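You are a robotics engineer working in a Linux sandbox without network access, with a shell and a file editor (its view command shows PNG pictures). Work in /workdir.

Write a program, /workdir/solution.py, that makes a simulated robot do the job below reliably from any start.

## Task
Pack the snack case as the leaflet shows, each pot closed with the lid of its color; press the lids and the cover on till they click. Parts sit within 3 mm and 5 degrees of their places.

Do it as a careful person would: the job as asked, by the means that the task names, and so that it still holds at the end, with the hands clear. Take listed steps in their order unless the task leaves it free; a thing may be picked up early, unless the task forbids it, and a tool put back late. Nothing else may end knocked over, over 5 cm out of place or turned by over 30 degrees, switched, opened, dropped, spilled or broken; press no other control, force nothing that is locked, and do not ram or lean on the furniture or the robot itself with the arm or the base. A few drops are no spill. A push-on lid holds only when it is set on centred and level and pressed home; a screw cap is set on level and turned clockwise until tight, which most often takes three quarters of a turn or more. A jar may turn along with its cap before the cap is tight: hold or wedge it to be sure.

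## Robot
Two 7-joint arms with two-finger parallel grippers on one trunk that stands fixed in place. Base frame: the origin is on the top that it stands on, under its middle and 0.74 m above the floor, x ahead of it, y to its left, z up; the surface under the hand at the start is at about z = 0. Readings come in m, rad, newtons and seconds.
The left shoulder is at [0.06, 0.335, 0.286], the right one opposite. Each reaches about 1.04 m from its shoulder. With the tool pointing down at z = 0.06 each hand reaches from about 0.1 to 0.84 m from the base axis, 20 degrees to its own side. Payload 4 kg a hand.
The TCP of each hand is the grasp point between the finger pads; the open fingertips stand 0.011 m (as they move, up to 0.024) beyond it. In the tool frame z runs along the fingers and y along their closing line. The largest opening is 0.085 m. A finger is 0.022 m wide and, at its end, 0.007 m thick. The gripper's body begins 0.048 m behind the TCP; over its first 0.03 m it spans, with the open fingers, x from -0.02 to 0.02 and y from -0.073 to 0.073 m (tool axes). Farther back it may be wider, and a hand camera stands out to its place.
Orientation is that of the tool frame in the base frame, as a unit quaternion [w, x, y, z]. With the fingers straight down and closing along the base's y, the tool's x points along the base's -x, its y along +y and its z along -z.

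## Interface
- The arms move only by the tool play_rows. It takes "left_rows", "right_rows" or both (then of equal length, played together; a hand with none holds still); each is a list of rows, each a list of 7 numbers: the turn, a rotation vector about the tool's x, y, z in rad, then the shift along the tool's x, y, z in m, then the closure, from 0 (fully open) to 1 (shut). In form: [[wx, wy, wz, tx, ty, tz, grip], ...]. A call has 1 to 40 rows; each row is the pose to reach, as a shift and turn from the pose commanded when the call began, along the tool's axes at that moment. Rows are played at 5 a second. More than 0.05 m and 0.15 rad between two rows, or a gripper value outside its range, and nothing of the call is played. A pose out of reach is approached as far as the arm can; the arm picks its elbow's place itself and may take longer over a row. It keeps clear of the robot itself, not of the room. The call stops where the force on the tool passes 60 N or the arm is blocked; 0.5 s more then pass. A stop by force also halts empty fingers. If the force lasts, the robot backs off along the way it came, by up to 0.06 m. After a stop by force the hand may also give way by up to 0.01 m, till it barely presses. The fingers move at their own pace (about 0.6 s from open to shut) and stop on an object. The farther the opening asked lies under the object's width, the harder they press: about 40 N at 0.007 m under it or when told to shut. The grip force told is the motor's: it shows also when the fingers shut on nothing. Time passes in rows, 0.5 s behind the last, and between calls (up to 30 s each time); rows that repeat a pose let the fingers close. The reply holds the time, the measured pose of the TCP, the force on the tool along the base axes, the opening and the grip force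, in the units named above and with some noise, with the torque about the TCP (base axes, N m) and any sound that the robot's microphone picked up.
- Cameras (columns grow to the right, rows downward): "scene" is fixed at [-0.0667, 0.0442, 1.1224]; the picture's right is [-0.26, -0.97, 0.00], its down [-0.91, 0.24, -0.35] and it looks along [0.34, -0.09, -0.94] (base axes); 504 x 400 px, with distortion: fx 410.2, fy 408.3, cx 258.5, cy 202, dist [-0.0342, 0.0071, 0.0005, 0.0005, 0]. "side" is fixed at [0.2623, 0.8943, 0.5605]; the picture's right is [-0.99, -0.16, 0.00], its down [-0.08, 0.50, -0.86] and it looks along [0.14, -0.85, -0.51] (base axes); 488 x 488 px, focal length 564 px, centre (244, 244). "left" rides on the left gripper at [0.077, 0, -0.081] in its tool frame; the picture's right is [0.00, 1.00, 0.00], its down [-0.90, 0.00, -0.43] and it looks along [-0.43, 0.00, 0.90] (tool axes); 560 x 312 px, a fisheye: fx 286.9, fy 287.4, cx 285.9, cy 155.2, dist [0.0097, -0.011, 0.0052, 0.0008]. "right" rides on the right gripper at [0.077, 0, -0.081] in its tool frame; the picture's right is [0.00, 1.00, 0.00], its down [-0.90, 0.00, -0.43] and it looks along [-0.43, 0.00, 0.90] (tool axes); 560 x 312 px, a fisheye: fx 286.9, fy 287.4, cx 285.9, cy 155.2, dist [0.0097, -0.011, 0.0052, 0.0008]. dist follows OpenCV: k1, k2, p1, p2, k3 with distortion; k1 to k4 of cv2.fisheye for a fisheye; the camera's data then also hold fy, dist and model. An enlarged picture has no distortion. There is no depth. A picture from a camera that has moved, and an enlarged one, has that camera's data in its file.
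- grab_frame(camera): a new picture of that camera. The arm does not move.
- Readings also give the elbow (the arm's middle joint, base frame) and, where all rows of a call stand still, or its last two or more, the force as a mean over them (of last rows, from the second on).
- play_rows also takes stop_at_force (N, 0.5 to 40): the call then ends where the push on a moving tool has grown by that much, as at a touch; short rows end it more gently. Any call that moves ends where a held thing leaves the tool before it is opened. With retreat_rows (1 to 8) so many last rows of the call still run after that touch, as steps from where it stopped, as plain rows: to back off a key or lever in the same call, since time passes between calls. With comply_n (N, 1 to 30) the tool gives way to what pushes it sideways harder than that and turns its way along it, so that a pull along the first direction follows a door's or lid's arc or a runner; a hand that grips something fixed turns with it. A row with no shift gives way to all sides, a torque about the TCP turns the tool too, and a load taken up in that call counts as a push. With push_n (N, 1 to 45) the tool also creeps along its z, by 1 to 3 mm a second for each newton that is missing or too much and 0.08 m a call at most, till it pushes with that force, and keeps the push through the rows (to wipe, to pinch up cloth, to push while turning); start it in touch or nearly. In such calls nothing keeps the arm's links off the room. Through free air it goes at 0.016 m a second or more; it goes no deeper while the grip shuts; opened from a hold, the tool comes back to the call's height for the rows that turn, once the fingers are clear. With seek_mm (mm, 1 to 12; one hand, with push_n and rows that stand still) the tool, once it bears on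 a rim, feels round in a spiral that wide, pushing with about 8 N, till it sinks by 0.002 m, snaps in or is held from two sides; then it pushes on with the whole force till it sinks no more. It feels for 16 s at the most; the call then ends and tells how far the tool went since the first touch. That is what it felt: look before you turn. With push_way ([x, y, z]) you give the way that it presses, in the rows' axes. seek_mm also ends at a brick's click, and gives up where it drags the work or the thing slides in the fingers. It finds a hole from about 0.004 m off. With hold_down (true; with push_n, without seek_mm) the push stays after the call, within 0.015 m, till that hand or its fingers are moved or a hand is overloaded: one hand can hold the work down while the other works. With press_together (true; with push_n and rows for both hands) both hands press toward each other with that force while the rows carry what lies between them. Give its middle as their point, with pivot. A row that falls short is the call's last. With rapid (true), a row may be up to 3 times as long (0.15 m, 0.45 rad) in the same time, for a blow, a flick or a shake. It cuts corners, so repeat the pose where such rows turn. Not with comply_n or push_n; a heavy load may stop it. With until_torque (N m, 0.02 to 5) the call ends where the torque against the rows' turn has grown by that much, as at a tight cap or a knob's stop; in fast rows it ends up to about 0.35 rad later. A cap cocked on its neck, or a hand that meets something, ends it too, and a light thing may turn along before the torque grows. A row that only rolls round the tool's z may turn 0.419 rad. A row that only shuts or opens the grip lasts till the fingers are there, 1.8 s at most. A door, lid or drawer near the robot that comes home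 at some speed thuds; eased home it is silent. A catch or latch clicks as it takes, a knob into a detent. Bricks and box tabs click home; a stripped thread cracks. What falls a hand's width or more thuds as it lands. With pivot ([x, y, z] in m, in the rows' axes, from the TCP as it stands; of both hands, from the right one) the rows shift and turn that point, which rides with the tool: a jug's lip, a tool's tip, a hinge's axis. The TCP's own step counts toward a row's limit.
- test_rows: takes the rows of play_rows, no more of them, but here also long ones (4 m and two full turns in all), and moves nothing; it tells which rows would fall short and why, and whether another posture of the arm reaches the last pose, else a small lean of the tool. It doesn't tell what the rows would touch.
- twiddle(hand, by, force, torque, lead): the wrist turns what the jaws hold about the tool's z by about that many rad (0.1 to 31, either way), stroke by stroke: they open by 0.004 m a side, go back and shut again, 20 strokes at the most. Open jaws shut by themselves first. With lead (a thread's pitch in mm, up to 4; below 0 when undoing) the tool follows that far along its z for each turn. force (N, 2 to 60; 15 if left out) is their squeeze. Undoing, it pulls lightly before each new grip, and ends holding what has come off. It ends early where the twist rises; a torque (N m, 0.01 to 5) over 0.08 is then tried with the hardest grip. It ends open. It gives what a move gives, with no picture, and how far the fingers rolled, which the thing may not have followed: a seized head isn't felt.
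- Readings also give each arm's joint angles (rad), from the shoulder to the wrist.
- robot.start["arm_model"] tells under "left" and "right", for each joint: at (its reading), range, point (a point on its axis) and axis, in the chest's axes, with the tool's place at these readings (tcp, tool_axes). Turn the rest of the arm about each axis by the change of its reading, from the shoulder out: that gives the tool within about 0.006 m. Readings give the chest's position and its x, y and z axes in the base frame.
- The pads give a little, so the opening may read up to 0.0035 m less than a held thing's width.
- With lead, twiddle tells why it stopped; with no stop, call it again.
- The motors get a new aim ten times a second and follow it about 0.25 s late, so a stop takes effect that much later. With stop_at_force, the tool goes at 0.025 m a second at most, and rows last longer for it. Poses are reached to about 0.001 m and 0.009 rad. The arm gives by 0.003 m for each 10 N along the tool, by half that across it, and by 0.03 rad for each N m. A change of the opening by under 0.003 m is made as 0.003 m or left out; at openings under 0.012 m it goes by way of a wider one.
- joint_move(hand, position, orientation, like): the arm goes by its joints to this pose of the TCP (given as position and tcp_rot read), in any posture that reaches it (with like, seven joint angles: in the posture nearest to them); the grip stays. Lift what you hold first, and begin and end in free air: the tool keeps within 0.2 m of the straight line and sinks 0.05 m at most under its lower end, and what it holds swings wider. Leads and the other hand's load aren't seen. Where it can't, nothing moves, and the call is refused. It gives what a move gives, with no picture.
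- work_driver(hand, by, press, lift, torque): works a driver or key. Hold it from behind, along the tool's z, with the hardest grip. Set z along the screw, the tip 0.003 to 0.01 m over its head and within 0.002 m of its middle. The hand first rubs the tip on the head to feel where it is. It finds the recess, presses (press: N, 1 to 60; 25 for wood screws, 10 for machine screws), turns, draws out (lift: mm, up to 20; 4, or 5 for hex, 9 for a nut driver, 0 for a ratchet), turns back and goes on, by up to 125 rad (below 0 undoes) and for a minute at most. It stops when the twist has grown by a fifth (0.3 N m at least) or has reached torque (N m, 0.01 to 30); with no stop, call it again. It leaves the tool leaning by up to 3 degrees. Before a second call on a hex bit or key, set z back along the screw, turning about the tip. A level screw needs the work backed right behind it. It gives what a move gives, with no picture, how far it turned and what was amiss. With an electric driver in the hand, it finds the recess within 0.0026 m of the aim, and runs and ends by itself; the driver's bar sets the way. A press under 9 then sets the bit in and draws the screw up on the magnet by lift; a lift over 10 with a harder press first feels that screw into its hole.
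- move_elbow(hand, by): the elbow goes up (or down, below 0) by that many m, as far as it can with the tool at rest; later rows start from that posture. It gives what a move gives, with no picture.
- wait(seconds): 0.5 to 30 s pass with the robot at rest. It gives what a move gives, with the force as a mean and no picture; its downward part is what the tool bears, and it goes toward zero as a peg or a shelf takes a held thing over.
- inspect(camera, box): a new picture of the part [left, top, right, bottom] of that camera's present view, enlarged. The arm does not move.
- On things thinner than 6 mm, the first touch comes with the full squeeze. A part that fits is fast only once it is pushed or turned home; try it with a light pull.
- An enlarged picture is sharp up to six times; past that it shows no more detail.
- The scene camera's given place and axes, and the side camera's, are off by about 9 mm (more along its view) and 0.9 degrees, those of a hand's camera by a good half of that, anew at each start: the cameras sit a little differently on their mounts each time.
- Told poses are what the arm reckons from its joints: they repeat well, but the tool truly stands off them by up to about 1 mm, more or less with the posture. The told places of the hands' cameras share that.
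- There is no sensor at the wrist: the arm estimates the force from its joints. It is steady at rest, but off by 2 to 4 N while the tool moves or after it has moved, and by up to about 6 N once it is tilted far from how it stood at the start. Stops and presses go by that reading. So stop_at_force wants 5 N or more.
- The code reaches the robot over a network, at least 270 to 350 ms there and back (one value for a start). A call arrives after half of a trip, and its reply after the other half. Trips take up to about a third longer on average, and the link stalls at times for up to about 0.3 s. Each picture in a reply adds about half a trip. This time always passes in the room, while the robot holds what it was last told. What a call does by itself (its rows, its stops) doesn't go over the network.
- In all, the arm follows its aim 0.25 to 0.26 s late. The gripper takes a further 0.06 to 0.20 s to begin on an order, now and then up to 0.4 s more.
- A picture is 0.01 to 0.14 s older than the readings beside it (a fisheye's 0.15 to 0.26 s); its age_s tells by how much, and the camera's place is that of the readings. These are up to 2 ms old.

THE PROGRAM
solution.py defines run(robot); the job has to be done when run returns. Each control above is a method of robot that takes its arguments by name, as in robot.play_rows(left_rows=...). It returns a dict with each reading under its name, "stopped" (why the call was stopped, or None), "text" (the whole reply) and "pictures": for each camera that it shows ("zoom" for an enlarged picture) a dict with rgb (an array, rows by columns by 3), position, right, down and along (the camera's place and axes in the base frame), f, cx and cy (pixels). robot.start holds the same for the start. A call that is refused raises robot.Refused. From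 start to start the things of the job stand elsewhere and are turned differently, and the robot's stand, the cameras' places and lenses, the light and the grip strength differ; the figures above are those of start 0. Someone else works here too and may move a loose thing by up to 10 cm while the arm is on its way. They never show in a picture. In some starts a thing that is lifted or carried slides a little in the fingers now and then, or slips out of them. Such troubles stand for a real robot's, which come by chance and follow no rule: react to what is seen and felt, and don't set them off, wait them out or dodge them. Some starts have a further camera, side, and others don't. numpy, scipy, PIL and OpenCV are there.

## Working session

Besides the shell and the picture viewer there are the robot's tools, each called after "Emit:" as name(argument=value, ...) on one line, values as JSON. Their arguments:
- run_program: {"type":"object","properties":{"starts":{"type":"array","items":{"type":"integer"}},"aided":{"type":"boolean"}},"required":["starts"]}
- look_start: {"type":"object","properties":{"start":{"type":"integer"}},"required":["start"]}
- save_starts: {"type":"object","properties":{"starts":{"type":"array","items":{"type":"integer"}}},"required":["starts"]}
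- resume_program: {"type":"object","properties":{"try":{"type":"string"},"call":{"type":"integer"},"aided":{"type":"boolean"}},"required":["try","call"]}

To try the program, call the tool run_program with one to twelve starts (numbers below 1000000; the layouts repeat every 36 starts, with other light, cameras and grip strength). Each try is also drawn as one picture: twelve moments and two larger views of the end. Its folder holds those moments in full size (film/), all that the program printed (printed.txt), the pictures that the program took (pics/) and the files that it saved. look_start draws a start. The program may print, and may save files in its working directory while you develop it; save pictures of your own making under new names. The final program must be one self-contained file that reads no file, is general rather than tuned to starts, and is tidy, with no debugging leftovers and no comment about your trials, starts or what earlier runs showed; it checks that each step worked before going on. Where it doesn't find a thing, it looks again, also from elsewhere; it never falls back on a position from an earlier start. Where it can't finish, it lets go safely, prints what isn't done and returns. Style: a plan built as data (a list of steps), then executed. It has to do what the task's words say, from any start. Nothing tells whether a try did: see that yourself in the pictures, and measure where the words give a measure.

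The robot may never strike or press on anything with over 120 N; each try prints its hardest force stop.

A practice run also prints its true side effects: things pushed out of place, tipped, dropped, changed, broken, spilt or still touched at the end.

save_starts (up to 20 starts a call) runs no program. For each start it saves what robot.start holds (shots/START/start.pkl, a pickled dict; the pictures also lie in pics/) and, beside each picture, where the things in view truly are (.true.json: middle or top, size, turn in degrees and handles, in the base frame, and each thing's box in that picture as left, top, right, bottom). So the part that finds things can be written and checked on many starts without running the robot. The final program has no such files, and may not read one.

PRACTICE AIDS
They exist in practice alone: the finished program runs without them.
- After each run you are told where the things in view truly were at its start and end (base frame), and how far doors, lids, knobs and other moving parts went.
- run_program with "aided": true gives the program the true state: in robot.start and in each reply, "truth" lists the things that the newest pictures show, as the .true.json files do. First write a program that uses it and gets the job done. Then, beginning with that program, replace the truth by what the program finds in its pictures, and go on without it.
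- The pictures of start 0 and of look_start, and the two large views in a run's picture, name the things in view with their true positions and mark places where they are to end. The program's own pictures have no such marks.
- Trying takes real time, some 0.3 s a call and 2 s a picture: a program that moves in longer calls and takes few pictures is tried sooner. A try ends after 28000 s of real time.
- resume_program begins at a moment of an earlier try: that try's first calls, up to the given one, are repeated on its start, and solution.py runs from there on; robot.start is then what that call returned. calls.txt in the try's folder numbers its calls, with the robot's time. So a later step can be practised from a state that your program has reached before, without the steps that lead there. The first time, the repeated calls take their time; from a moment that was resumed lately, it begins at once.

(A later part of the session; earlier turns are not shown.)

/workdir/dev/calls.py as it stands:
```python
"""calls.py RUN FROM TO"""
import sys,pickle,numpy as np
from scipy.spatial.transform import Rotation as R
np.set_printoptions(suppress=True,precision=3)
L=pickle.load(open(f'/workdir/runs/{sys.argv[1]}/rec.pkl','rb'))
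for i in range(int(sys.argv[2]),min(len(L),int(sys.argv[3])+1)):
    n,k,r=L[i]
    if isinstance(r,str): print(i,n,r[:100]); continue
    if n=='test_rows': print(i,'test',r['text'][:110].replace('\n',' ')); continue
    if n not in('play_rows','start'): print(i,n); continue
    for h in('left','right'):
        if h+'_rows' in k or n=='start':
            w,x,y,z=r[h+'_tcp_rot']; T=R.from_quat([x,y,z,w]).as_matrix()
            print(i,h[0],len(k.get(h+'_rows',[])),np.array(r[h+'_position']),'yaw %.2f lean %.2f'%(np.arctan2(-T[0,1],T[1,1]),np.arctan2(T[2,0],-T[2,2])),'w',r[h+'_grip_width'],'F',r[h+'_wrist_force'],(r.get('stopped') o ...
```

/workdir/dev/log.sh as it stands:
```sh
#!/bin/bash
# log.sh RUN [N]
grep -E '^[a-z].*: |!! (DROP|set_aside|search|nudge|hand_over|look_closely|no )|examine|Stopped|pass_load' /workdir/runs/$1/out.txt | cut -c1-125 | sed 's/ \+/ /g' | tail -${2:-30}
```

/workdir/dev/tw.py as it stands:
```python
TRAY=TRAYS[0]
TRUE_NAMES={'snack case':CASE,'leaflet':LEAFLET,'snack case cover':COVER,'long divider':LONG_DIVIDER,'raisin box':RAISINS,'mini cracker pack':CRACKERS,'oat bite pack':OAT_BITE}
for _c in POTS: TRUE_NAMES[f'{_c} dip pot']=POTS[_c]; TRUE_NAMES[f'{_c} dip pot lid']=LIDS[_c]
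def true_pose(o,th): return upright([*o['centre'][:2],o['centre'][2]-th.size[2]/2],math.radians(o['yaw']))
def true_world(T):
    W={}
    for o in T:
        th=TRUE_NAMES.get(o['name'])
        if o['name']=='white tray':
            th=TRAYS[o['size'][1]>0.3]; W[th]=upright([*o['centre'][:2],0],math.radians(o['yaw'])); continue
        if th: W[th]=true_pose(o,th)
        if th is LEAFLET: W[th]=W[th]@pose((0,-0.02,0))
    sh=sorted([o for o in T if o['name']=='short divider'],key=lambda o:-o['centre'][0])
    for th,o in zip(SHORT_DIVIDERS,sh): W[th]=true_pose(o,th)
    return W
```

```bash
cd /workdir; cat src/f_job.py
```

```text
# ---------------------------------------------------------------------------------
# Packing
# ---------------------------------------------------------------------------------

TRIES = 12          # of one step
CLOSE = 0.002       # a thing is left this near to its seat
SLACK = 0.0006      # more than that, once it has been set right twice
PUSHES = (15, 25, 35, 45)
LAST_PUSH = 0.014   # the arm's give at some 50 N
SAG = 0.15          # an arm that presses down gives outward by this share of what it gives upward


def stray(thing, where, seat):
    """How far a thing's ends lie from where its seat has them: level, and in height."""
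    ends = np.outer((-1, 1), (0 if is_round(thing) else thing.size[0] / 2, 0, 0))
    misses = min((apply(where, ends) - apply(seat, way) for way in (ends, ends[::-1])), key=np.linalg.norm)
    return np.linalg.norm(misses[:, :2], axis=1).max(), np.abs(misses[:, 2]).max()


def has_slid(thing, view, before, now):
    """Whether a held thing has surely moved; along its ray a camera judges less well."""
    middle = middle_of(thing, before)
    slide, ray = middle_of(thing, now) - middle, unit(middle - view.eye)
    return (np.linalg.norm(np.cross(slide, ray)) > 0.0012 or abs(slide @ ray) > 0.0045
            or tilt_of(inverse(before) @ now) > 0.07)


class Packer(Scene):
    """Carries out the steps of the plan."""

    def __init__(self, robot):
        super().__init__(robot)
        self.closed = set()     # the lids and the cover that have clicked
        self.turn = np.eye(4)   # of the chosen seat from the step's own; None to set the load aside
        self.slack = 0.0
        self.tried = []         # tool poses at which a grasp has come to nothing

    def holder(self):
        return next((arm for arm in self.arms if arm.load), None)

    def seat(self, step):
        return self.world[step.support] @ upright(step.seat, step.turn)

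    def in_effect(self, step):
        """A closed pot is known and handled by its lid."""
        lid = LIDS.get(step.thing.colour)
        if step.thing.kind == "pot" and lid in self.closed:
            return Step(lid, CASE, (*step.seat[:2], FLOOR + LID_SEAT))
        return step

    def sits(self, step):
        if step.thing not in self.world or step.support not in self.world:
            return False
        where = self.world[step.thing]
        level, height = stray(step.thing, where, self.seat(step))
        return level < CLOSE + (0.001 if step.clicks else self.slack) and height < 0.005 and is_upright(where)

    def is_done(self, step):
        return step.thing in self.closed if step.clicks else self.sits(self.in_effect(step))

    def carry_out(self, step):
        """Work at a step till it is seen to be done, whatever state it is in."""
        troubles = []
        for attempt in range(TRIES):
            self.slack = SLACK * min(attempt / 2, 1)
            try:
                self.find_missing()
                self.advance(self.in_effect(step))
            except Setback as setback:
                print(f"{step.thing.name}: {setback}")
                self.regroup()
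                if troubles.count(str(setback)) >= (1 if step.thing in SMALL_THINGS else 2):
                    self.turn = None
                troubles.append(str(setback))
                if isinstance(setback, NotFound) and troubles.count(str(setback)) > 2:
                    break
            if self.is_done(step):
                return
        raise Setback(f"the {step.thing.name} would not go into its place")

    def advance(self, step):
        if not self.holder() and not self.sits(step):
            self.take(step)
        if self.holder() and not can_stand(self.holder().grip):
            self.hand_over(self.holder(), step)
        if self.holder() and self.turn is None:
            self.set_aside(self.holder())
        elif self.holder():
            self.put(self.holder(), step)
        if step.clicks and step.thing not in self.closed and self.sits(step):
            self.press(step)

    def regroup(self):
        """After a setback: note what has left the fingers, and raise the hands."""
        for arm in self.arms:
            if arm.load and not arm.holds():
                self.missing[arm.load] = arm.trail[0] @ arm.grip
                arm.load = None
            if arm.tool[2, 3] < 0.11 and not arm.glide(shifted(arm.tool, UP * (0.12 - arm.tool[2, 3]))):
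                arm.glide(shifted(arm.tool, (0.04, 0, 0.04)), stop_at_force=8)     # away from the robot's body

    # Taking

    def seats(self, step):
        return equal_seats(step.thing, self.seat(step))

    def beneath(self, step):
        """The pot beside which the fingers have to pass when they hold its lid."""
        return [POTS[step.thing.colour]] if step.thing.kind == "lid" else []

    def choices(self, step):
        """The grasps to try, each with its gap: those that bring a thing to its seat come first."""
        thing, where = step.thing, self.world[step.thing]
        solids, small = self.solids(thing, *self.beneath(step)), thing in SMALL_THINGS
        aims = [self.seats(step), []][:1 + small] if is_upright(where) else [[]]
        for seats, gap in [*itertools.product(aims, STYLES[thing.kind].gaps), ([], TIGHT_GAP)]:
            fit_for_use = [grasp for grasp in grasps(thing, where, seats, solids, gap)
                           if not (small and seats and grasp.cost > AWKWARD)
                           and not any(same_pose(where @ inverse(grasp.grip), tool, 0.005, 0.3) for tool in self.tried)]
            for arm in sorted(self.arms, key=lambda arm: bool(fit_for_use) and arm.hand != fit_for_use[0].hand):
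                yield from [(arm, grasp, gap) for grasp in fit_for_use if grasp.hand == arm.hand][:10]

    def adopt(self, grasp, step):
        self.turn = None if grasp.seat is None else inverse(self.seat(step)) @ grasp.seat

    def approach(self, step):
        """Choose a grasp, and bring its hand over the thing."""
        for arm, grasp, gap in self.choices(step):
            self.park(self.other(arm))
            arm.opening = width_in(step.thing, grasp.grip) + 2 * gap
            tool = self.world[step.thing] @ inverse(grasp.grip)
            path = arm.route(shifted(tool, UP * HOVER), self.obstacles(arm), then=[tool])
            if path:
                self.tried.append(tool)
                arm.follow(path)
                self.tried.pop()
                self.adopt(grasp, step)
                return arm, grasp.grip
        self.make_room(step.thing)
        raise Setback("no hand could take it where it lay")

    def take(self, step):
        thing, planned = step.thing, self.world[step.thing]
        arm, grip = self.approach(step)
        self.measure(thing, arm.look(), 0.004 if thing.kind == "divider" else 0.012)
        if stray(thing, self.world[thing], planned)[0] > 0.007:
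            raise Setback("it has shifted")
        tool = self.world[thing] @ inverse(grip)
        self.tried.append(tool)
        arm.play(paced([arm.tool, shifted(tool, UP * HOVER * 0.8), tool], 0.01, 0.1), stop_at_force=8)
        self.measure(thing, arm.look(), 0.004)
        off = (inverse(arm.tool) @ self.world[thing] - grip)[:3, 3]
        if np.linalg.norm(off) > 0.003 or not arm.clasp(thing, shifted(grip, off)):
            arm.glide(shifted(tool, UP * HOVER))
            self.lose(thing)
        self.tried.pop()
        del self.world[thing]
        if self.turn is None and thing not in SMALL_THINGS and can_stand(arm.grip):
            for grasp in with_seats(arm.hand, thing, arm.grip[None], np.zeros(1), self.seats(step), self.solids()):
                self.adopt(grasp, step)
        lift = UP * max(STYLES[thing.kind].carry - corners_of(thing, arm.held)[:, 2].min(), 0.03)
        under_post = clearance(arm.balls(), [arm.tool], ROBOT_SOLIDS[:3])[0] < 0.012
        self.move(arm, shifted(arm.tool, lift + 0.03 * under_post * unit(arm.held[:3, 3] * (1, 1, 0))))

    def make_room(self, thing):
        """Take out what sits in the cell into which a thing has fallen, or else shift the thing."""
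        fallen = thing in self.contents() and middle_of(thing, self.world[thing])[2] < FLOOR + LID_SEAT
        for step in map(self.in_effect, PLAN if fallen else ()):
            if (step.thing is not thing and step.thing in SMALL_THINGS and step.support is CASE and self.sits(step)
                    and distance(self.world[thing], self.seat(step)) < CELL * 0.6):
                self.take(step)
                self.set_aside(self.holder())
                self.doubt(thing)
                return
        self.nudge(thing)

    def nudge(self, thing):
        """Draw a thing under the shut fingertips to where there is more room for them."""
        middle = middle_of(thing, self.world[thing])
        goals = self.free_places(thing, middle)[:1]
        if thing in self.contents() and thing in SMALL_THINGS:
            cells = np.array(list(itertools.product((-COLUMN, 0, COLUMN), (-ROW, ROW), [0])))
            off_the_walls = 0.003 * (thing.kind == "lid") * np.sign(cells)      # they are higher than the dividers
            goals = apply(self.world[CASE], cells - off_the_walls)
        way = (min(goals, key=lambda goal: math.dist(goal, middle)) - middle) * (1, 1, 0)
        above = corners_of(thing, self.world[thing])[:, 2].max() - middle[2] + 0.025
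        angles = np.array(list(itertools.product(np.arange(24) * math.pi / 12, (0, 0.2, -0.2, 0.4, -0.4))))
        tools = np.array([tool_pose(middle, *angle) @ pose(-UP * tip_reach(0)) for angle in angles])
        self.tried = []
        self.doubt(thing)
        for arm in self.arms[::1 if middle[1] > 0 else -1]:
            self.park(self.other(arm))
            arm.opening = 0.0
            tool = self.go_to_best(arm, tools, 4 * np.abs(angles[:, 1]), above)
            if tool is not None:
                arm.glide(shifted(tool, -UP * 0.008), 0.004, stop_at_force=6)
                goal = shifted(arm.tool, unit(way) * min(np.linalg.norm(way), 0.04))
                arm.play([arm.tool] * 3 + paced([arm.tool, goal], 0.002, 0.1) + [goal], push_n=6)
                arm.glide(shifted(arm.tool, UP * HOVER), 0.004)
                return

    # Turning over

    def hand_over(self, giver, step):
        """Turn the load right way up by passing it to the other hand."""
        thing, taker = giver.load, self.other(giver)
        self.park(taker)
        taker.opening = grip_width(thing) + 2 * PASSING_GAP
        seats = [] if thing in SMALL_THINGS else self.seats(step)
        for grasp in receiving_grasps(giver, taker, seats, self.solids())[:3]:
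            between = giver.grip @ inverse(grasp.grip)
            for tool in meetings(giver, taker, between, self.solids())[:2]:
                with self.swung(giver, [tool]) as there:
                    with self.swung(taker, [tool @ between @ BACK, tool @ between] if there else []) as met:
                        if met and self.pass_load(giver, taker, grasp.grip):
                            self.adopt(grasp, step)
                            return

    @contextlib.contextmanager
    def swung(self, arm, tools):
        """Have a hand at the first of some poses at the meeting place for a while, if it can reach them all."""
        path = tools and arm.route(station(arm, tools[0]), self.obstacles(arm), then=tools)
        if not path:
            yield False
            return
        arm.follow(path)
        try:
            arm.follow(tools[:1])
            yield True
        finally:
            arm.play(paced([arm.tool, tools[0] @ BACK, station(arm, tools[0])], 0.02, 0.1))

    def pass_load(self, giver, taker, grip):
        thing = giver.load
        if not giver.holds():
            raise Setback("it has slipped out")
        blocks = [block for arm in self.arms for block in finger_blocks(arm.tool, arm.width)]
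        sighting = fit(thing, [giver.look(), taker.look()], giver.held, (0.008, 0.001, 0.008, 0.05, 0.2, 0.03),
                       blocks, giver.tool[:3, :3])
        if sighting.score > SEEN:
            giver.grip = flattened(thing, inverse(giver.tool) @ sighting.where)
        tool = giver.held @ inverse(grip)
        taker.glide(tool @ BACK)
        passed = taker.glide(tool, 0.005, stop_at_force=8) and taker.clasp(thing, grip)
        if passed:
            giver.release(PASSING_GAP)
            giver.glide(giver.tool @ BACK, 0.01)
        return passed

    # Putting

    def move(self, arm, goal, step=0.02, **options):
        """Go straight with a load; tells whether the tool got there."""
        arrived = arm.glide(goal, step, **options)
        if not arm.holds():
            raise Setback("it has slipped out")
        return arrived

    def let_go(self, arm, where):
        """Leave the load at a pose, and raise the hand."""
        self.world[arm.load] = where
        arm.release(STYLES[arm.load.kind].gaps[1])
        arm.glide(shifted(arm.tool, UP * HOVER))

    def set_aside(self, arm):
        """Set the load down where it can be taken with ease; upright, if the grip allows."""
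        thing = arm.load
        self.park(self.other(arm))
        stance = np.eye(4) if can_stand(arm.grip) else tool_pose((0, 0, 0)) @ arm.grip
        corners = corners_of(thing, stance)
        stance = shifted(stance, (*-corners.mean(0)[:2], -corners[:, 2].min()))
        spots = self.free_places(thing, arm.held[:3, 3])
        tools = np.array([upright(spot, yaw) @ stance @ inverse(arm.grip)
                          for spot in spots for yaw in np.arange(12) * math.pi / 6])
        tool = self.go_to_best(arm, tools, np.arange(len(tools)) / len(tools), above=0.04)
        if tool is None:
            raise Setback("there is no room to set it down")
        self.move(arm, shifted(tool, -UP * 0.005), 0.004, stop_at_force=6)
        self.let_go(arm, tool @ arm.grip)
        self.doubt(thing)

    def over_seat(self, arm, step, height):
        """The tool pose that holds the load so high over its seat."""
        return shifted(self.seat(step) @ self.turn, UP * height) @ inverse(arm.grip)

    def post_watcher(self, arm):
        """Set the other hand's camera to see the load along the line on which the fingers close; or None."""
        def cost_of(tool):
            eye = (tool @ watcher.camera)[:3, 3]
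            seen = in_sight(eye, outline(arm.load, arm.held, eye)[0], blocks).sum()
            return 3 * abs(math.cos(tool_angles(tool)[0] - tool_angles(arm.tool)[0])) if seen > 12 else math.inf

        watcher, blocks = self.other(arm), arm.blocks() + blocks_in(self.world)
        return watcher if self.aim_camera(watcher, (*arm.held[:2, 3], 0.065), 0.32, -0.35, cost_of) else None

    def measure_load(self, arm, step, watcher, suspect=False):
        """Renew the grip and the seat from what the cameras show."""
        thing, held, view = arm.load, arm.held, arm.look()
        high = held[2, 3] > STYLES[thing.kind].carry - 0.01
        if high or watcher:
            self.measure_case(view, blocks_of(thing, held), needed=high)
        if high and step.support is not CASE:
            support = self.sight(step.support, view, 0.008, blocks_of(thing, held))
            if support.score > FOUND and support.points > 40:
                self.world[step.support] = support.where
        blocks, axes = blocks_in(self.world), arm.tool[:3, :3]
        if watcher:
            own = fit(thing, [view], held, (0, 0.001, 0, 0, 0, 0.006), blocks, axes)
            seen = self.watch(arm, watcher, own.where if own.score > SEEN else held)
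            if seen is None:
                raise Setback("it does not show in the fingers")
            arm.grip = inverse(arm.tool) @ seen
            return
        own = refit(thing, view, held, (0.014, 0.002, 0.009, 0, 0.25, 0), blocks, axes)
        own = own.where if own.score > SEEN else held
        if suspect or has_slid(thing, view, held, own):
            self.check_grip(arm, inverse(arm.tool) @ own)

    def check_grip(self, arm, likely):
        """Show the load to the other hand's camera; if that cannot see it, go by the likely grip."""
        rise = STYLES[arm.load.kind].carry - arm.held[2, 3]
        if rise > 0.01:
            self.move(arm, shifted(arm.tool, UP * rise))
        seen = self.watch(arm, self.post_watcher(arm), arm.held)
        grip = likely if seen is None else inverse(arm.tool) @ seen
        if not same_pose(grip, arm.grip, 0.0015, 0.06):
            arm.grip = grip

    def watch(self, arm, watcher, held):
        """Where the watcher sees the load, going by the case in the same view; or None."""
        if watcher is None:
            return None
        view = watcher.look(zoom=True)
        case = self.sight_case(view, arm.blocks() + blocks_of(arm.load, held), height_spread=0.001)
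        if case is not None:
            view.camera = self.world[CASE] @ inverse(case) @ view.camera
        sighting = refit(arm.load, view, held, (0.014, 0, 0.014, 0, 0.28, 0),
                         arm.blocks() + blocks_in(self.world), arm.tool[:3, :3])
        return sighting.where if sighting.score > SEEN and sighting.points > 15 else None

    def bring_over(self, arm, step):
        """Carry the load over its seat; turned another way if there is no path to the chosen one."""
        seat, solids = self.seat(step), self.solids(*self.beneath(step))
        turns = inverse(seat) @ np.array(self.seats(step))
        costs = ease(arm.hand, seat @ turns @ inverse(arm.grip), leaving_balls(step.thing), solids)
        for turn in [self.turn, *turns[np.argsort(costs)[:min(6, np.isfinite(costs).sum())]]]:
            self.turn = turn
            goal = self.over_seat(arm, step, STYLES[step.thing.kind].carry - seat[2, 3])
            path = arm.route(goal, self.obstacles(arm))
            if path:
                return arm.follow(path)
        self.park(self.other(arm))
        raise Setback("there is no clear way to its seat")

    def put(self, arm, step):
        thing, style = step.thing, STYLES[step.thing.kind]
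        self.bring_over(arm, step)
        watcher = self.post_watcher(arm) if style.watched else None
        self.measure_load(arm, step, watcher)
        clicks = arm.clicks
        for _ in range(4):
            self.line_up(arm, step, watcher)
            depth = 0.003 if thing.kind == "divider" else 0.0 if step.clicks else 0.0015
            self.move(arm, self.over_seat(arm, step, -depth), 0.003, stop_at_force=6)
            if arm.clicks > clicks or self.has_settled(arm, step):
                break
            self.move(arm, shifted(arm.tool, UP * max(0.004, self.seat(step)[2, 3] + style.clear - arm.held[2, 3])))
            self.measure_load(arm, step, watcher, suspect=True)
            if thing.kind == "divider" and abs(arm.held[2, 0]) > 0.015:    # the end that was caught is pushed up
                self.turn = self.turn @ pose((-math.copysign(0.0007, arm.held[2, 0]), 0, 0))
        else:
            if thing in SMALL_THINGS:
                self.turn = None
            raise Setback("it does not settle in its seat")
        height = self.seat(step)[2, 3] + LOOSE * step.clicks
        self.let_go(arm, upright((*arm.held[:2, 3], height), yaw_of(arm.held)))
        if step.clicks and arm.clicks > clicks:
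            self.note_click(step)
        self.check(arm, step)

    def line_up(self, arm, step, watcher):
        """Bring the load to just over its seat."""
        style = STYLES[step.thing.kind]
        for _ in range(3):
            height = max(arm.held[2, 3] - self.seat(step)[2, 3], style.clear)
            goal = self.over_seat(arm, step, style.clear)
            path = paced([arm.tool, self.over_seat(arm, step, height), goal], 0.005, 0.05)
            if not arm.play(path + [goal], stop_at_force=6):
                raise Setback("something is in its way")
            arm.settle(goal)
            if not (style.watched or step.clicks):
                return
            self.measure_load(arm, step, watcher)
            level, height = stray(step.thing, arm.held, self.seat(step) @ self.turn)
            if level < 0.0008 and abs(height - style.clear) < 0.0025:
                return

    def has_settled(self, arm, step):
        """Whether the load has come down all the way, and on its seat."""
        above = arm.held[2, 3] - self.seat(step)[2, 3] - LOOSE * step.clicks
        if step.thing.kind == "divider" and clearance(hand_balls(arm.width), [arm.tool], self.solids())[0] < 0.002:
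            return above < 0.028    # the fingers are held up; it slides down its grooves once they open
        if STYLES[step.thing.kind].watched or above > 0.009:
            return above < 0.003
        level = upright((0, 0, 0), tool_angles(arm.tool)[0])[:3, :3]
        sighting = refit(step.thing, arm.look(), shifted(arm.held, -UP * above), (0.014, 0.002, 0, 0, 0, 0),
                         blocks_in(self.world), level)
        if sighting.score < 0.8 * SEEN and sighting.points > 30:
            return False
        arm.grip = inverse(arm.tool) @ sighting.where
        if stray(step.thing, arm.held, self.seat(step))[0] > 0.0025:
            return False
        if not step.clicks:
            arm.settle(self.over_seat(arm, step, 0.0003))
        return True

    def check(self, arm, step):
        """See where a thing has come to rest."""
        thing, view = step.thing, arm.look()
        self.measure_case(view)
        if thing.kind == "divider":
            sighting = fit(thing, [view], self.seat(step), (0, 0.004, 0, 0, 0, 0.02), blocks_in(self.world, thing),
                           self.seat(step)[:3, :3])
            if sighting.score < SEEN or stray(thing, sighting.where, self.seat(step))[0] > 0.003:
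                self.lose(thing)
            self.world[thing] = self.seat(step)
        else:
            self.measure(thing, view, 0.008 if thing is COVER else 0.015)

    # Pressing

    def press(self, step):
        """Press a lid or the cover home with the shut fingers."""
        thing = step.thing
        arm = min(self.arms, key=lambda arm: distance(arm.tool, self.world[thing]))
        top = self.seat(step)[:3, 3] + UP * (thing.size[2] + tip_reach(0))
        top[:2] = self.world[thing][:2, 3]
        yaw, lean = tool_angles(arm.tool)
        tools = [tool_pose(top, yaw, way) for way in (0, lean / 2, lean)]
        tool = next((tool for tool in tools if posture(arm.hand, [tool])[0][0] > 0.003), tools[-1])
        arm.opening = 0.0
        arm.travel(shifted(tool, UP * 0.02), self.obstacles(arm))
        arm.glide(shifted(tool, UP * 0.002), 0.004, stop_at_force=6)
        clicks = arm.clicks
        way = unit(SAG * unit((SHOULDERS[arm.hand] - top) * (1, 1, 0)) - UP)
        for force in PUSHES:
            arm.play([arm.aim] * 5, push_n=force, push_way=(way @ arm.tool[:3, :3]).tolist())
            if arm.clicks > clicks:
                break
        else:
            arm.glide(shifted(arm.tool, way * LAST_PUSH), 0.002)
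        arm.glide(shifted(arm.aim, -way * 0.04), 0.01)      # the same way back, so as not to drag the thing
        arm.opening = 0.06
        arm.glide(shifted(tool, UP * (HOVER - 0.02)))
        if arm.clicks > clicks:
            self.note_click(step)
        self.check(arm, step)
        if arm.clicks == clicks:
            self.take(step)

    def note_click(self, step):
        self.closed.add(step.thing)
        self.world[step.thing] = upright((*self.world[step.thing][:2, 3], self.seat(step)[2, 3]),
                                         yaw_of(self.world[step.thing]))
        if step.support is not CASE:
            del self.world[step.support]

    # Beginning and end

    def review(self, steps):
        """Look at the packed case once more, closely at what seems amiss, and put that right."""
        view = self.look_over(self.world[CASE][:3, 3], lean=0.25)
        for thing in self.contents().keys() & SMALL_THINGS if view else ():
            self.measure_case(view, needed=False)
            sighting = self.sight(thing, view, 0.006)
            if sighting.score < SEEN or stray(thing, sighting.where, self.world[thing])[0] > 0.0025:
                with contextlib.suppress(Setback):
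                    self.look_closely(thing)
        for step in steps:
            self.slack = SLACK
            if not self.is_done(step):
                self.carry_out(step)

    def look_closely(self, thing):
        view = self.look_over(self.world[thing][:3, 3], span=0.2, lean=0.2)
        if view:
            self.measure_case(view, needed=False)
            self.measure(thing, view, 0.015)

    def clear_hands(self):
        """Set down what is still held, and bring both hands away."""
        self.regroup()
        with contextlib.suppress(Setback):
            if self.holder():
                self.set_aside(self.holder())
        arm = self.holder()
        if arm:
            arm.glide(shifted(arm.tool, -UP * arm.held[2, 3]), 0.004, stop_at_force=6)
            self.let_go(arm, arm.held)
        for arm in self.arms:
            with contextlib.suppress(Setback):
                self.park(arm)


def run(robot):
    packer = Packer(robot)
    done = 0
    try:
        packer.survey()
        for step in PLAN:
            if step.thing is COVER:
                packer.review(PLAN[:done])
            packer.carry_out(step)
            done += 1
    except (Setback, robot.Refused) as trouble:
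        print(f"Stopped: {trouble}.")
    packer.clear_hands()
    for step in PLAN[done:]:
        print(f"Not done: the {step.thing.name} is not in its place.")
```

```bash
cd /workdir; sed -n 180,362p src/b_vision.py
```

```text
        for (point, one, other), turn in itertools.product(corners, np.arange(48) * math.pi / 24):
            edges.append(apply(upright((0, 0, 0), turn), [point, (0, 1, 0), one, other]))
    elif thing.kind == "case":
        rim = [(point, tangent, one + other - UP) for point, tangent, one, other
               in box_edges(pose(UP * half[2]), half, thing.rounding, CASE_CORNER) if (one + other)[2] > 0]
        edges = [[point, tangent, UP, out] for point, tangent, out in rim]
        edges += [[point - out * (WALL - 2 * thing.rounding), tangent, UP, -out] for point, tangent, out in rim]
    elif thing.kind == "tray":
        edges = list(box_edges(pose(UP * half[2]), half, thing.rounding))
    else:
        edges = list(box_edges(*blocks_of(thing, np.eye(4))[0], thing.rounding))
    return np.swapaxes(edges, 0, 1)


def outline(thing, where, eye):
    """The edge points that face the eye, their tangents and outward ways, which of them are on
    the contour, and on which side a top face lies (1 outward, -1 inward, 0 on neither)."""
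    points, *ways = edges_of(thing)
    points = apply(where, points)
    tangents, one, other = np.array(ways) @ where[:3, :3].T
    rays = unit(points - eye)
    facing = np.array([-np.sum(normals * rays, axis=1) for normals in (one, other)])
    contour = facing.min(0) < 0
    outward = unit(np.cross(tangents, rays))
    outward *= np.where(np.sum(outward * (one + other), axis=1) < 0, -1, 1)[:, None]
    points = points + thing.rounding * np.where(contour[:, None], outward, unit(one + other))
    shown = (facing.max(0) > GRAZING) & (np.abs(np.sum(tangents * rays, axis=1)) < 0.95)
    if thing is CASE:   # its rim is a smooth bead without creases
        shown &= contour
    top = np.maximum(one[:, 2], other[:, 2]) > 0.9
    top_side = top * np.sign(-np.sum(outward * np.where(one[:, 2:] > other[:, 2:], other, one), axis=1))
    return [table[shown] for table in (points, tangents, outward, contour, top_side)]


@dataclass
class Trace:
    """The edges that pictures show across the points of an outline."""
    points: np.ndarray
    outward: np.ndarray
    pixel: np.ndarray       # the size of a pixel at each point
    offsets: np.ndarray     # of the likeliest edges, for each point
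    weights: np.ndarray

    def slopes(self, pivot):
        """How far each point moves outward for a shift and a turn about the pivot."""
        return np.c_[self.outward, np.cross(self.points - pivot, self.outward)]

    def match(self, moves, width):
        """The offset of the edge that suits each point once it has moved, and how well."""
        widths = np.maximum(width, self.pixel)[:, None]
        suits = self.weights * np.exp(-0.5 * ((self.offsets - moves[:, None]) / widths) ** 2)
        best = suits.argmax(1)[:, None]
        return np.take_along_axis(self.offsets, best, 1)[:, 0], suits.max(1)

    def certainty(self, suits, width):
        """The weights of matches; neighbours share their errors, so each counts for little."""
        return 0.2 * suits / (0.0002 ** 2 + (self.pixel / 2) ** 2 + (width / 4) ** 2)


def trace(view, thing, where, reach, blocks=()):
    """Look for edges within `reach` of a thing's outline."""
    tables = outline(thing, where, view.eye)
    seen = view.sees(tables[0], blocks)
    if seen.sum() < 6:
        return None
    points, tangents, outward, contour, top_side = (table[seen] for table in tables)
    pixel = np.linalg.norm(points - view.eye, axis=1) / view.focal[0]
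    step = np.maximum(pixel, reach / 30)
    count = math.ceil(reach / np.median(step)) + 5
    offsets = step[:, None] * np.arange(-count, count + 1)
    lines = points[:, None] + offsets[..., None] * outward[:, None]
    rgb = sum(view.colours(lines + (tap * pixel[:, None] * tangents)[:, None]) for tap in (-1.5, 0, 1.5)) / 3
    lab = cv2.cvtColor(rgb, cv2.COLOR_RGB2Lab)
    contrast = np.linalg.norm(lab[:, 2:] - lab[:, :-2], axis=-1)
    before, middle, after = contrast[:, 1:-3], contrast[:, 2:-2], contrast[:, 3:-1]
    peak = (middle > before) & (middle >= after)
    offsets = offsets[:, 3:-3] + step[:, None] * (after - before) / np.maximum(2 * (2 * middle - before - after), 1e-6)
    own = likeness(rgb, thing.colour)
    inside, outside = np.maximum(own[:, :-6], own[:, 1:-5]), np.minimum(own[:, 5:-1], own[:, 6:])
    if thing.kind == "pack":
        kinship = np.where(contour[:, None], 0.7 - 0.5 * outside, 0.4)
    else:
        kinship = 0.35 + contour[:, None] * (0.65 * inside * (1 - outside) - 0.25 * outside * (1 - inside))
    if thing.kind in ("case", "divider"):   # their narrow tops catch the light
        lighter = np.tanh((lab[:, 4:-2, 0] - lab[:, 2:-4, 0]) / 3) * top_side[:, None]
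        kinship = np.maximum(kinship + 0.25 * lighter * (1 - inside * (1 - outside)), 0.05)
    weights = peak * kinship * middle ** 2 / (middle ** 2 + 5.0 ** 2)
    best = np.argsort(-weights, axis=1)[:, :6]
    return Trace(points, outward, pixel, *(np.take_along_axis(table, best, 1) for table in (offsets, weights)))


def joined(traces):
    traces = [vars(one).values() for one in traces if one is not None]
    return Trace(*map(np.concatenate, zip(*traces))) if traces else None


# ---------------------------------------------------------------------------------
# Fitting
# ---------------------------------------------------------------------------------

VIEW_DRIFT = 0.0007     # views from different postures disagree by about this much


@dataclass
class Sighting:
    where: np.ndarray
    score: float    # the share of the outline that the pictures bear out
    points: int     # of the outline that were in sight


def middle_of(thing, where):
    return apply(where, [UP * thing.size[2] / 2])[0]


def best_on_grid(edges, slopes, reach):
    """The amounts (-1 to 1) of the free motions that bring most points onto an edge."""
    step = max(reach / 9, 0.0008)
    counts = np.minimum(np.abs(slopes).max(0) / step, 9).round().astype(int)
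    moves = np.arange(-40, 41) * step / 2
    table = np.array([edges.match(np.full(len(slopes), move), step * 0.8)[1] for move in moves])
    best = np.zeros(len(counts))
    for varied in [range(4)] if len(counts) < 5 else [range(3), range(3, 6), range(3)]:
        grid = np.array(list(itertools.product(*[
            np.arange(-count, count + 1) / max(count, 1) if index in varied else [best[index]]
            for index, count in enumerate(counts)])))
        places = np.clip(np.rint(grid @ slopes.T / step * 2).astype(int) + 40, 0, 80)
        scores = table[places, np.arange(len(slopes))].mean(1)
        best = grid[np.argmax(scores - 0.015 * np.sum(grid ** 2, axis=1))]
    return best


def fit(thing, views, guess, spread, blocks=(), axes=np.eye(3), riders=()):
    """Fit a thing's outline to views, shifting and turning it about `axes` by about `spread` at most."""
    spread = np.array(spread, float)
    motions = (np.kron(np.eye(2), axes) * spread)[:, spread > 0]
    parts, pivot = [(thing, np.eye(4)), *riders], middle_of(thing, guess)
    widest = spread[:3].max() + spread[3:].max() * max(thing.size) / 2
    amounts, where = np.zeros(motions.shape[1]), guess
    for stage, reach in enumerate((widest + 0.002, 0.002 + widest / 5, 0.002)):
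        traces = [joined(trace(view, part, where @ place, reach, blocks) for part, place in parts) for view in views]
        edges = joined(traces)
        if edges is None:
            return Sighting(guess, 0.0, 0)
        slopes = edges.slopes(middle_of(thing, where)) @ motions
        change = best_on_grid(edges, slopes, reach) if stage == 0 else np.zeros_like(amounts)
        drifts = linalg.block_diag(*[one.outward @ view.camera[:3, :2] for one, view in zip(traces, views) if one])
        slopes = np.c_[slopes, drifts * VIEW_DRIFT * (len(views) > 1)]
        change, before = (np.pad(values, (0, drifts.shape[1])) for values in (change, amounts))
        for width in np.array([1.0, 0.8, 0.6, 0.5]) * max(reach / 6, 0.0008):
            offsets, suits = edges.match(slopes @ change, width)
            weighted = slopes.T * edges.certainty(suits, width)
            change = np.linalg.solve(weighted @ slopes + np.eye(len(change)), weighted @ offsets - before)
        amounts = amounts + change[:len(amounts)]
        motion = motions @ amounts
        where = pose(pivot + motion[:3], motion[3:]) @ shifted(guess, -pivot)
    suits = edges.match(slopes @ change, 0.0006)[1]
    thirds = np.digitize(apply(inverse(where), edges.points)[:, 0] / thing.size[0], (-1 / 6, 1 / 6))
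    weakest = min([suits[thirds == third].mean() for third in range(3) if np.sum(thirds == third) > 12] + [1])
    return Sighting(where, (suits.mean() + min(weakest, suits.mean())) / 2, len(suits))


def refit(thing, view, guess, spread, blocks, axes=np.eye(3), riders=()):
    """Fit a thing close to where it is expected, unless a pose farther off suits clearly better."""
    near = fit(thing, [view], guess, np.array(spread) * min(1, 0.0025 / max(spread[:3])), blocks, axes, riders)
    far = fit(thing, [view], guess, spread, blocks, axes, riders)
    if thing.kind == "pack" and print_match(thing, [view], far.where) < print_match(thing, [view], near.where) - 0.15:
        return near
    return far if far.score > near.score + 0.04 else near


def calibrate(views, case):
    """How a camera really sits on its hand, from its views of the case; the views are put right."""
    spread = np.array([0.02, 0.02, 0.1] + [0.005] * 3 + [0.01] * 3)
    amounts, where = np.zeros(9), case
    for view in views:
        view.camera = view.told
    for width in (0.008, 0.006, 0.004, 0.003, 0.002, 0.0015, 0.001, 0.0007, 0.0007):
        normal, side = np.diag(spread ** -2.0), -amounts / spread ** 2
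        for view in views:
            edges = trace(view, CASE, where, 3 * width)
            if edges is not None:
                offsets, suits = edges.match(np.zeros(len(edges.points)), width)
                slopes = np.c_[edges.slopes(where[:3, 3])[:, [0, 1, 5]],
```

```bash
cd /workdir; dev/log.sh 033_start109 200 | grep -n -i -m12 crack; dev/log.sh 033_start111 200 | grep -n -i -m12 crack; python3 dev/calls.py 033_start109 312 332 | cut -c1-200; cat dev/st.py dev/rp.py
```

```text
1:cracker pack: the cracker pack is not where it was
2: [330] examine !! cracker pack True [0.458 0.294 0.014] !!e(0.3,0.9,-5.4,-0.3) tilt 88/0 
5: [351] examine !! cracker pack True [0.386 0.288 0.014] !!e(-0.5,0.4,-6.0,0.3) tilt 91/0 
6:cracker pack: the cracker pack is not where it was
7: [369] examine !! cracker pack False 
8:[369] 746s !! search cracker pack
9: [381] examine !! cracker pack True [0.415 0.274 0.012] !!e(0.9,1.6,-8.1,-67.6) tilt 91/0 
13: [422] examine !! cracker pack True [0.338 0.186 0.013] !!e(-1.2,-3.2,-6.7,-1.0) tilt 89/90 
16: [449] examine !! cracker pack False 
17:[449] 986s !! search cracker pack
18: [461] examine !! cracker pack False 
19: [482] examine !! cracker pack False 
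1:cracker pack: the cracker pack is not where it was
2: [353] examine !! cracker pack True [ 0.234 -0.003 0. ] !!e(3.9,1.3,0.0,-0.3) tilt 0/0 
4: [378] examine !! cracker pack True [0.371 0.198 0.005] !!e(-0.3,3.2,0.0,0.1) tilt 0/0 
5:cracker pack: the cracker pack is not where it was
6: [395] examine !! cracker pack True [0.372 0.183 0.012] !!e(-0.4,-1.8,-7.3,0.4) tilt 88/0 
9: [422] examine !! cracker pack True [0.366 0.205 0.013] !!e(-0.3,0.0,-6.8,-1.0) tilt 89/0 
12: [449] examine !! cracker pack True [0.37 0.203 0.014] !!e(0.4,-0.9,-6.6,2.0) tilt 93/0 
15: [476] examine !! cracker pack True [0.367 0.205 0.013] !!e(-1.0,-0.3,-7.0,-0.1) tilt 89/0 
24: [586] examine !! cracker pack True [ 0.41 -0.526 0.028] !!e(6.4,2.5,-1.8,0.8) tilt 179/0 
25:cracker pack: it has shifted
33: [683] examine !! cracker pack True [ 0.402 -0.532 0.028] !!e(-3.3,-3.0,-2.1,1.2) tilt 175/0 
34:cracker pack: it has slipped out
312 test every row is in reach
313 r 14 [ 0.269 -0.57   0.25 ] yaw 1.57 lean 0.01 w 0.0339 F [0.1, 2.6, 2.1] 
314 test every row is in reach
315 l 14 [0.449 0.28  0.116] yaw 2.56 lean 0.00 w 0.0504 F [0.4, 0.0, -1.4] 
316 grab_frame
317 l 8 [0.448 0.28  0.041] yaw 2.59 lean 0.00 w 0.0504 F [0.5, -0.5, 0.5] 
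318 grab_frame
319 l 2 [0.448 0.28  0.039] yaw 2.59 lean -0.01 w 0.0368 F [0.7, -0.3, -0.7] row 2 (left hand): the held thing left the tool; the comman
320 l 2 [0.448 0.28  0.04 ] yaw 2.59 lean -0.01 w 0.0496 F [1.7, -0.7, -0.6] 
321 l 4 [0.448 0.28  0.117] yaw 2.59 lean 0.00 w 0.0496 F [0.6, 0.6, -3.0] 
322 test every row is in reach
323 l 25 [0.447 0.281 0.144] yaw -0.79 lean -0.05 w 0.0851 F [-0.2, -1.7, -0.9] 
324 grab_frame
325 test every row is in reach
326 l 33 [0.449 0.276 0.144] yaw 1.58 lean -0.06 w 0.0851 F [-0.3, 0.2, -2.9] 
327 grab_frame
328 test every row is in reach
329 l 19 [0.451 0.281 0.145] yaw -2.62 lean -0.05 w 0.0851 F [-0.7, 0.5, -2.3] 
330 grab_frame
331 test every row is in reach
332 l 12 [0.45  0.281 0.107] yaw 2.58 lean -0.00 w 0.0397 F [1.0, 1.2, -0.2] 
"""state(run, until): replay the try's own program up to a call and return (module, packer)"""
from rp import *
def state(run,until,onsetback=None):
    R=Replay(run,until); m=module(R.d+'/solution.py'); P=[]
    init=m.Packer.__init__
    def pinit(self,robot): init(self,robot); P.append(self)
    m.Packer.__init__=pinit
    try:
        with contextlib.redirect_stdout(io.StringIO()): m.run(R)
    except Stop: pass
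    return m,P[0],R
def dump(run,until):
    c=f'/workdir/runs/{run}/state{until}.pkl'
    if not os.path.exists(c):
        m,p,R=state(run,until)
        pickle.dump(dict(world={k.name:v for k,v in p.world.items()},closed=[t.name for t in p.closed],start=R.start,arms=[dict(reply=a.reply,aim=a.aim,opening=a.opening,load=a.load and a.load.name,grip=a.grip,mount=a.mount,gains=a.gains) for a in p.arms],truth=m.REC.T),open(c,'wb'))
    return pickle.load(open(c,'rb'))
class Fake:
    class Refused(Exception): pass
    def __init__(s,start): s.start=start
    def test_rows(s,**k): return dict(text='ok')
def packer(run,until):
    S=dump(run,until); p=M.Packer(Fake(S['start'])); p.world={BYNAME[k]:v for k,v in S['world'].items()}; p.closed={BYNAME[k] for k in S['closed']}
    for a,d in zip(p.arms,S['arms']): a.__dict__.update(d); a.load=d['load'] and BYNAME[d['load']]
    return p
if __name__=='__main__': dump(sys.argv[1],int(sys.argv[2]))
"""Replay a recorded try: replay(run, until, hook, live=False)"""
import sys,glob,os,pickle,json,io,contextlib,types,cv2,numpy as np
sys.path.insert(0,'/workdir/dev'); from mont import mont
np.set_printoptions(suppress=True,precision=1,linewidth=200)
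class Stop(BaseException): pass
class Replay:
    class Refused(Exception): pass
    def __init__(s,run,until):
        s.d=glob.glob(f'/workdir/runs/{run}')[0]; s.L=pickle.load(open(s.d+'/rec.pkl','rb')); s.i=0; s.until=until; s.start=s.L[0][2]
        s.files=sorted([f for f in glob.glob(s.d+'/pics/*.png') if not os.path.basename(f).startswith('000')],key=lambda f:int(os.path.basename(f).split('_')[0])); s.k=0
    def __getattr__(s,name):
        def call(**k):
            s.i+=1
            if s.i>s.until or s.i>=len(s.L): raise Stop
            n,_,r=s.L[s.i]
            if n!=name: print('DIVERGED at',s.i,n,name,file=sys.stderr); raise Stop
            if isinstance(r,str): raise s.Refused(r)
            if r.get('pictures'):
                r=dict(r,pictures={c:dict(p,rgb=cv2.imread(s.files[s.k])[...,::-1].copy()) for c,p in r['pictures'].items()}); s.k+=1
            return r
        return call
def module(path):
    m=types.ModuleType('sol'); sys.modules['sol']=m; exec(compile(open(path).read(),path,'exec'),m.__dict__); return m
def current():
    m=types.ModuleType('cur'); sys.modules['cur']=m
    exec(''.join(open(f).read() for f in sorted(glob.glob('/workdir/src/*.py')))+open('/workdir/dev/tw.py').read(),m.__dict__); return m
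def fits(run,until=10**9):
    """All fits of a try, with plain data: cached."""
    d=glob.glob(f'/workdir/runs/{run}')[0]; c=d+'/fits.pkl'
    if os.path.exists(c): return pickle.load(open(c,'rb'))
    R=Replay(run,until); m=module(R.d+'/solution.py'); F=[]
    init=m.View.__init__
    def vinit(self,picture,mount,gains,blocks): init(self,picture,mount,gains,blocks); self.src=dict(file=R.files[[i for i,f in enumerate(KEYS) if f is picture['rgb']][0]],pic={k:v for k,v in picture.items() if k!='rgb'},gains=gains,blocks=blocks)
    KEYS=[]; pic=m.Arm.picture
    def apic(self,*a,**k): p=pic(self,*a,**k); KEYS.append(p['rgb']); return p
    m.View.__init__=vinit; m.Arm.picture=apic
    def hook(s,thing,views,guess,spread,blocks=(),axes=np.eye(3),riders=()):
        F.append(dict(n=R.i,by='/'.join(sys._getframe(j).f_code.co_name for j in range(2,7)),thing=thing.name,views=[dict(v.src,camera=v.camera.copy()) for v in views],guess=guess,spread=spread,blocks=list(blocks),axes=axes,riders=[(t.name,p) for t,p in riders],where=s.where,score=s.score,points=s.points,truth=m.REC.T))
    m.FITHOOK=hook
    try:
        with contextlib.redirect_stdout(io.StringIO()): m.run(R)
    except Stop: pass
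    pickle.dump(F,open(c,'wb')); return F
M=current(); BYNAME={t.name:t for t in [M.CASE,M.RACK,M.LEAFLET,M.COVER,*M.TRAYS,*M.DIVIDERS,*M.SMALL_THINGS]}
def view(v):
    V=M.View(dict(v['pic'],rgb=cv2.imread(v['file'])[...,::-1]),np.eye(4),v['gains'],v['blocks']); V.camera=v['camera']; return V
def refit(f,**k):
    a=dict(guess=f['guess'],spread=f['spread'],blocks=f['blocks'],axes=f['axes'],riders=[(BYNAME[n],p) for n,p in f['riders']]); a.update(k)
    return M.fit(BYNAME[f['thing']],[view(v) for v in f['views']],**a)
def draw(fs,sc=2,crop=None,wheres=None):
    V=view(fs[0]['views'][0]); im=cv2.resize((V.rgb[...,::-1]*255).astype(np.uint8),None,fx=sc,fy=sc,interpolation=cv2.INTER_CUBIC)
    for j,f in enumerate(fs):
        V=view(f['views'][0]); w0=wheres[j] if wheres else f['where']
        for th,w in [(BYNAME[f['thing']],w0)]+[(BYNAME[n],w0@p) for n,p in f['riders']]:
            P,t,o,c,_=M.outline(th,w,V.eye); seen=V.sees(P,f['blocks'])
            for uv,s,k in zip((V.project(P)+0.5)*sc-0.5,seen,c):
                if np.abs(uv).max()<3000 and s: cv2.circle(im,(int(uv[0]*16),int(uv[1]*16)),12,(0,255,0) if k else (255,0,255),-1,cv2.LINE_AA,4)
    if crop: im=im[crop[1]*sc:crop[3]*sc,crop[0]*sc:crop[2]*sc].copy()
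    cv2.putText(im,f"{fs[0]['n']} "+' '.join(f"{f['score']:.2f}" for f in fs),(4,14),0,0.5,(0,0,255),1); return im
def true(f,th=None):
    th=th or BYNAME[f['thing']]; c=[o for o in f['truth'] if M.TRUE_NAMES.get(o['name']) is th or (o['name']=='short divider' and th in M.SHORT_DIVIDERS)]
    return min((M.true_pose(o,th) for o in c),key=lambda p:M.distance(p,f['where'])) if c else None
```

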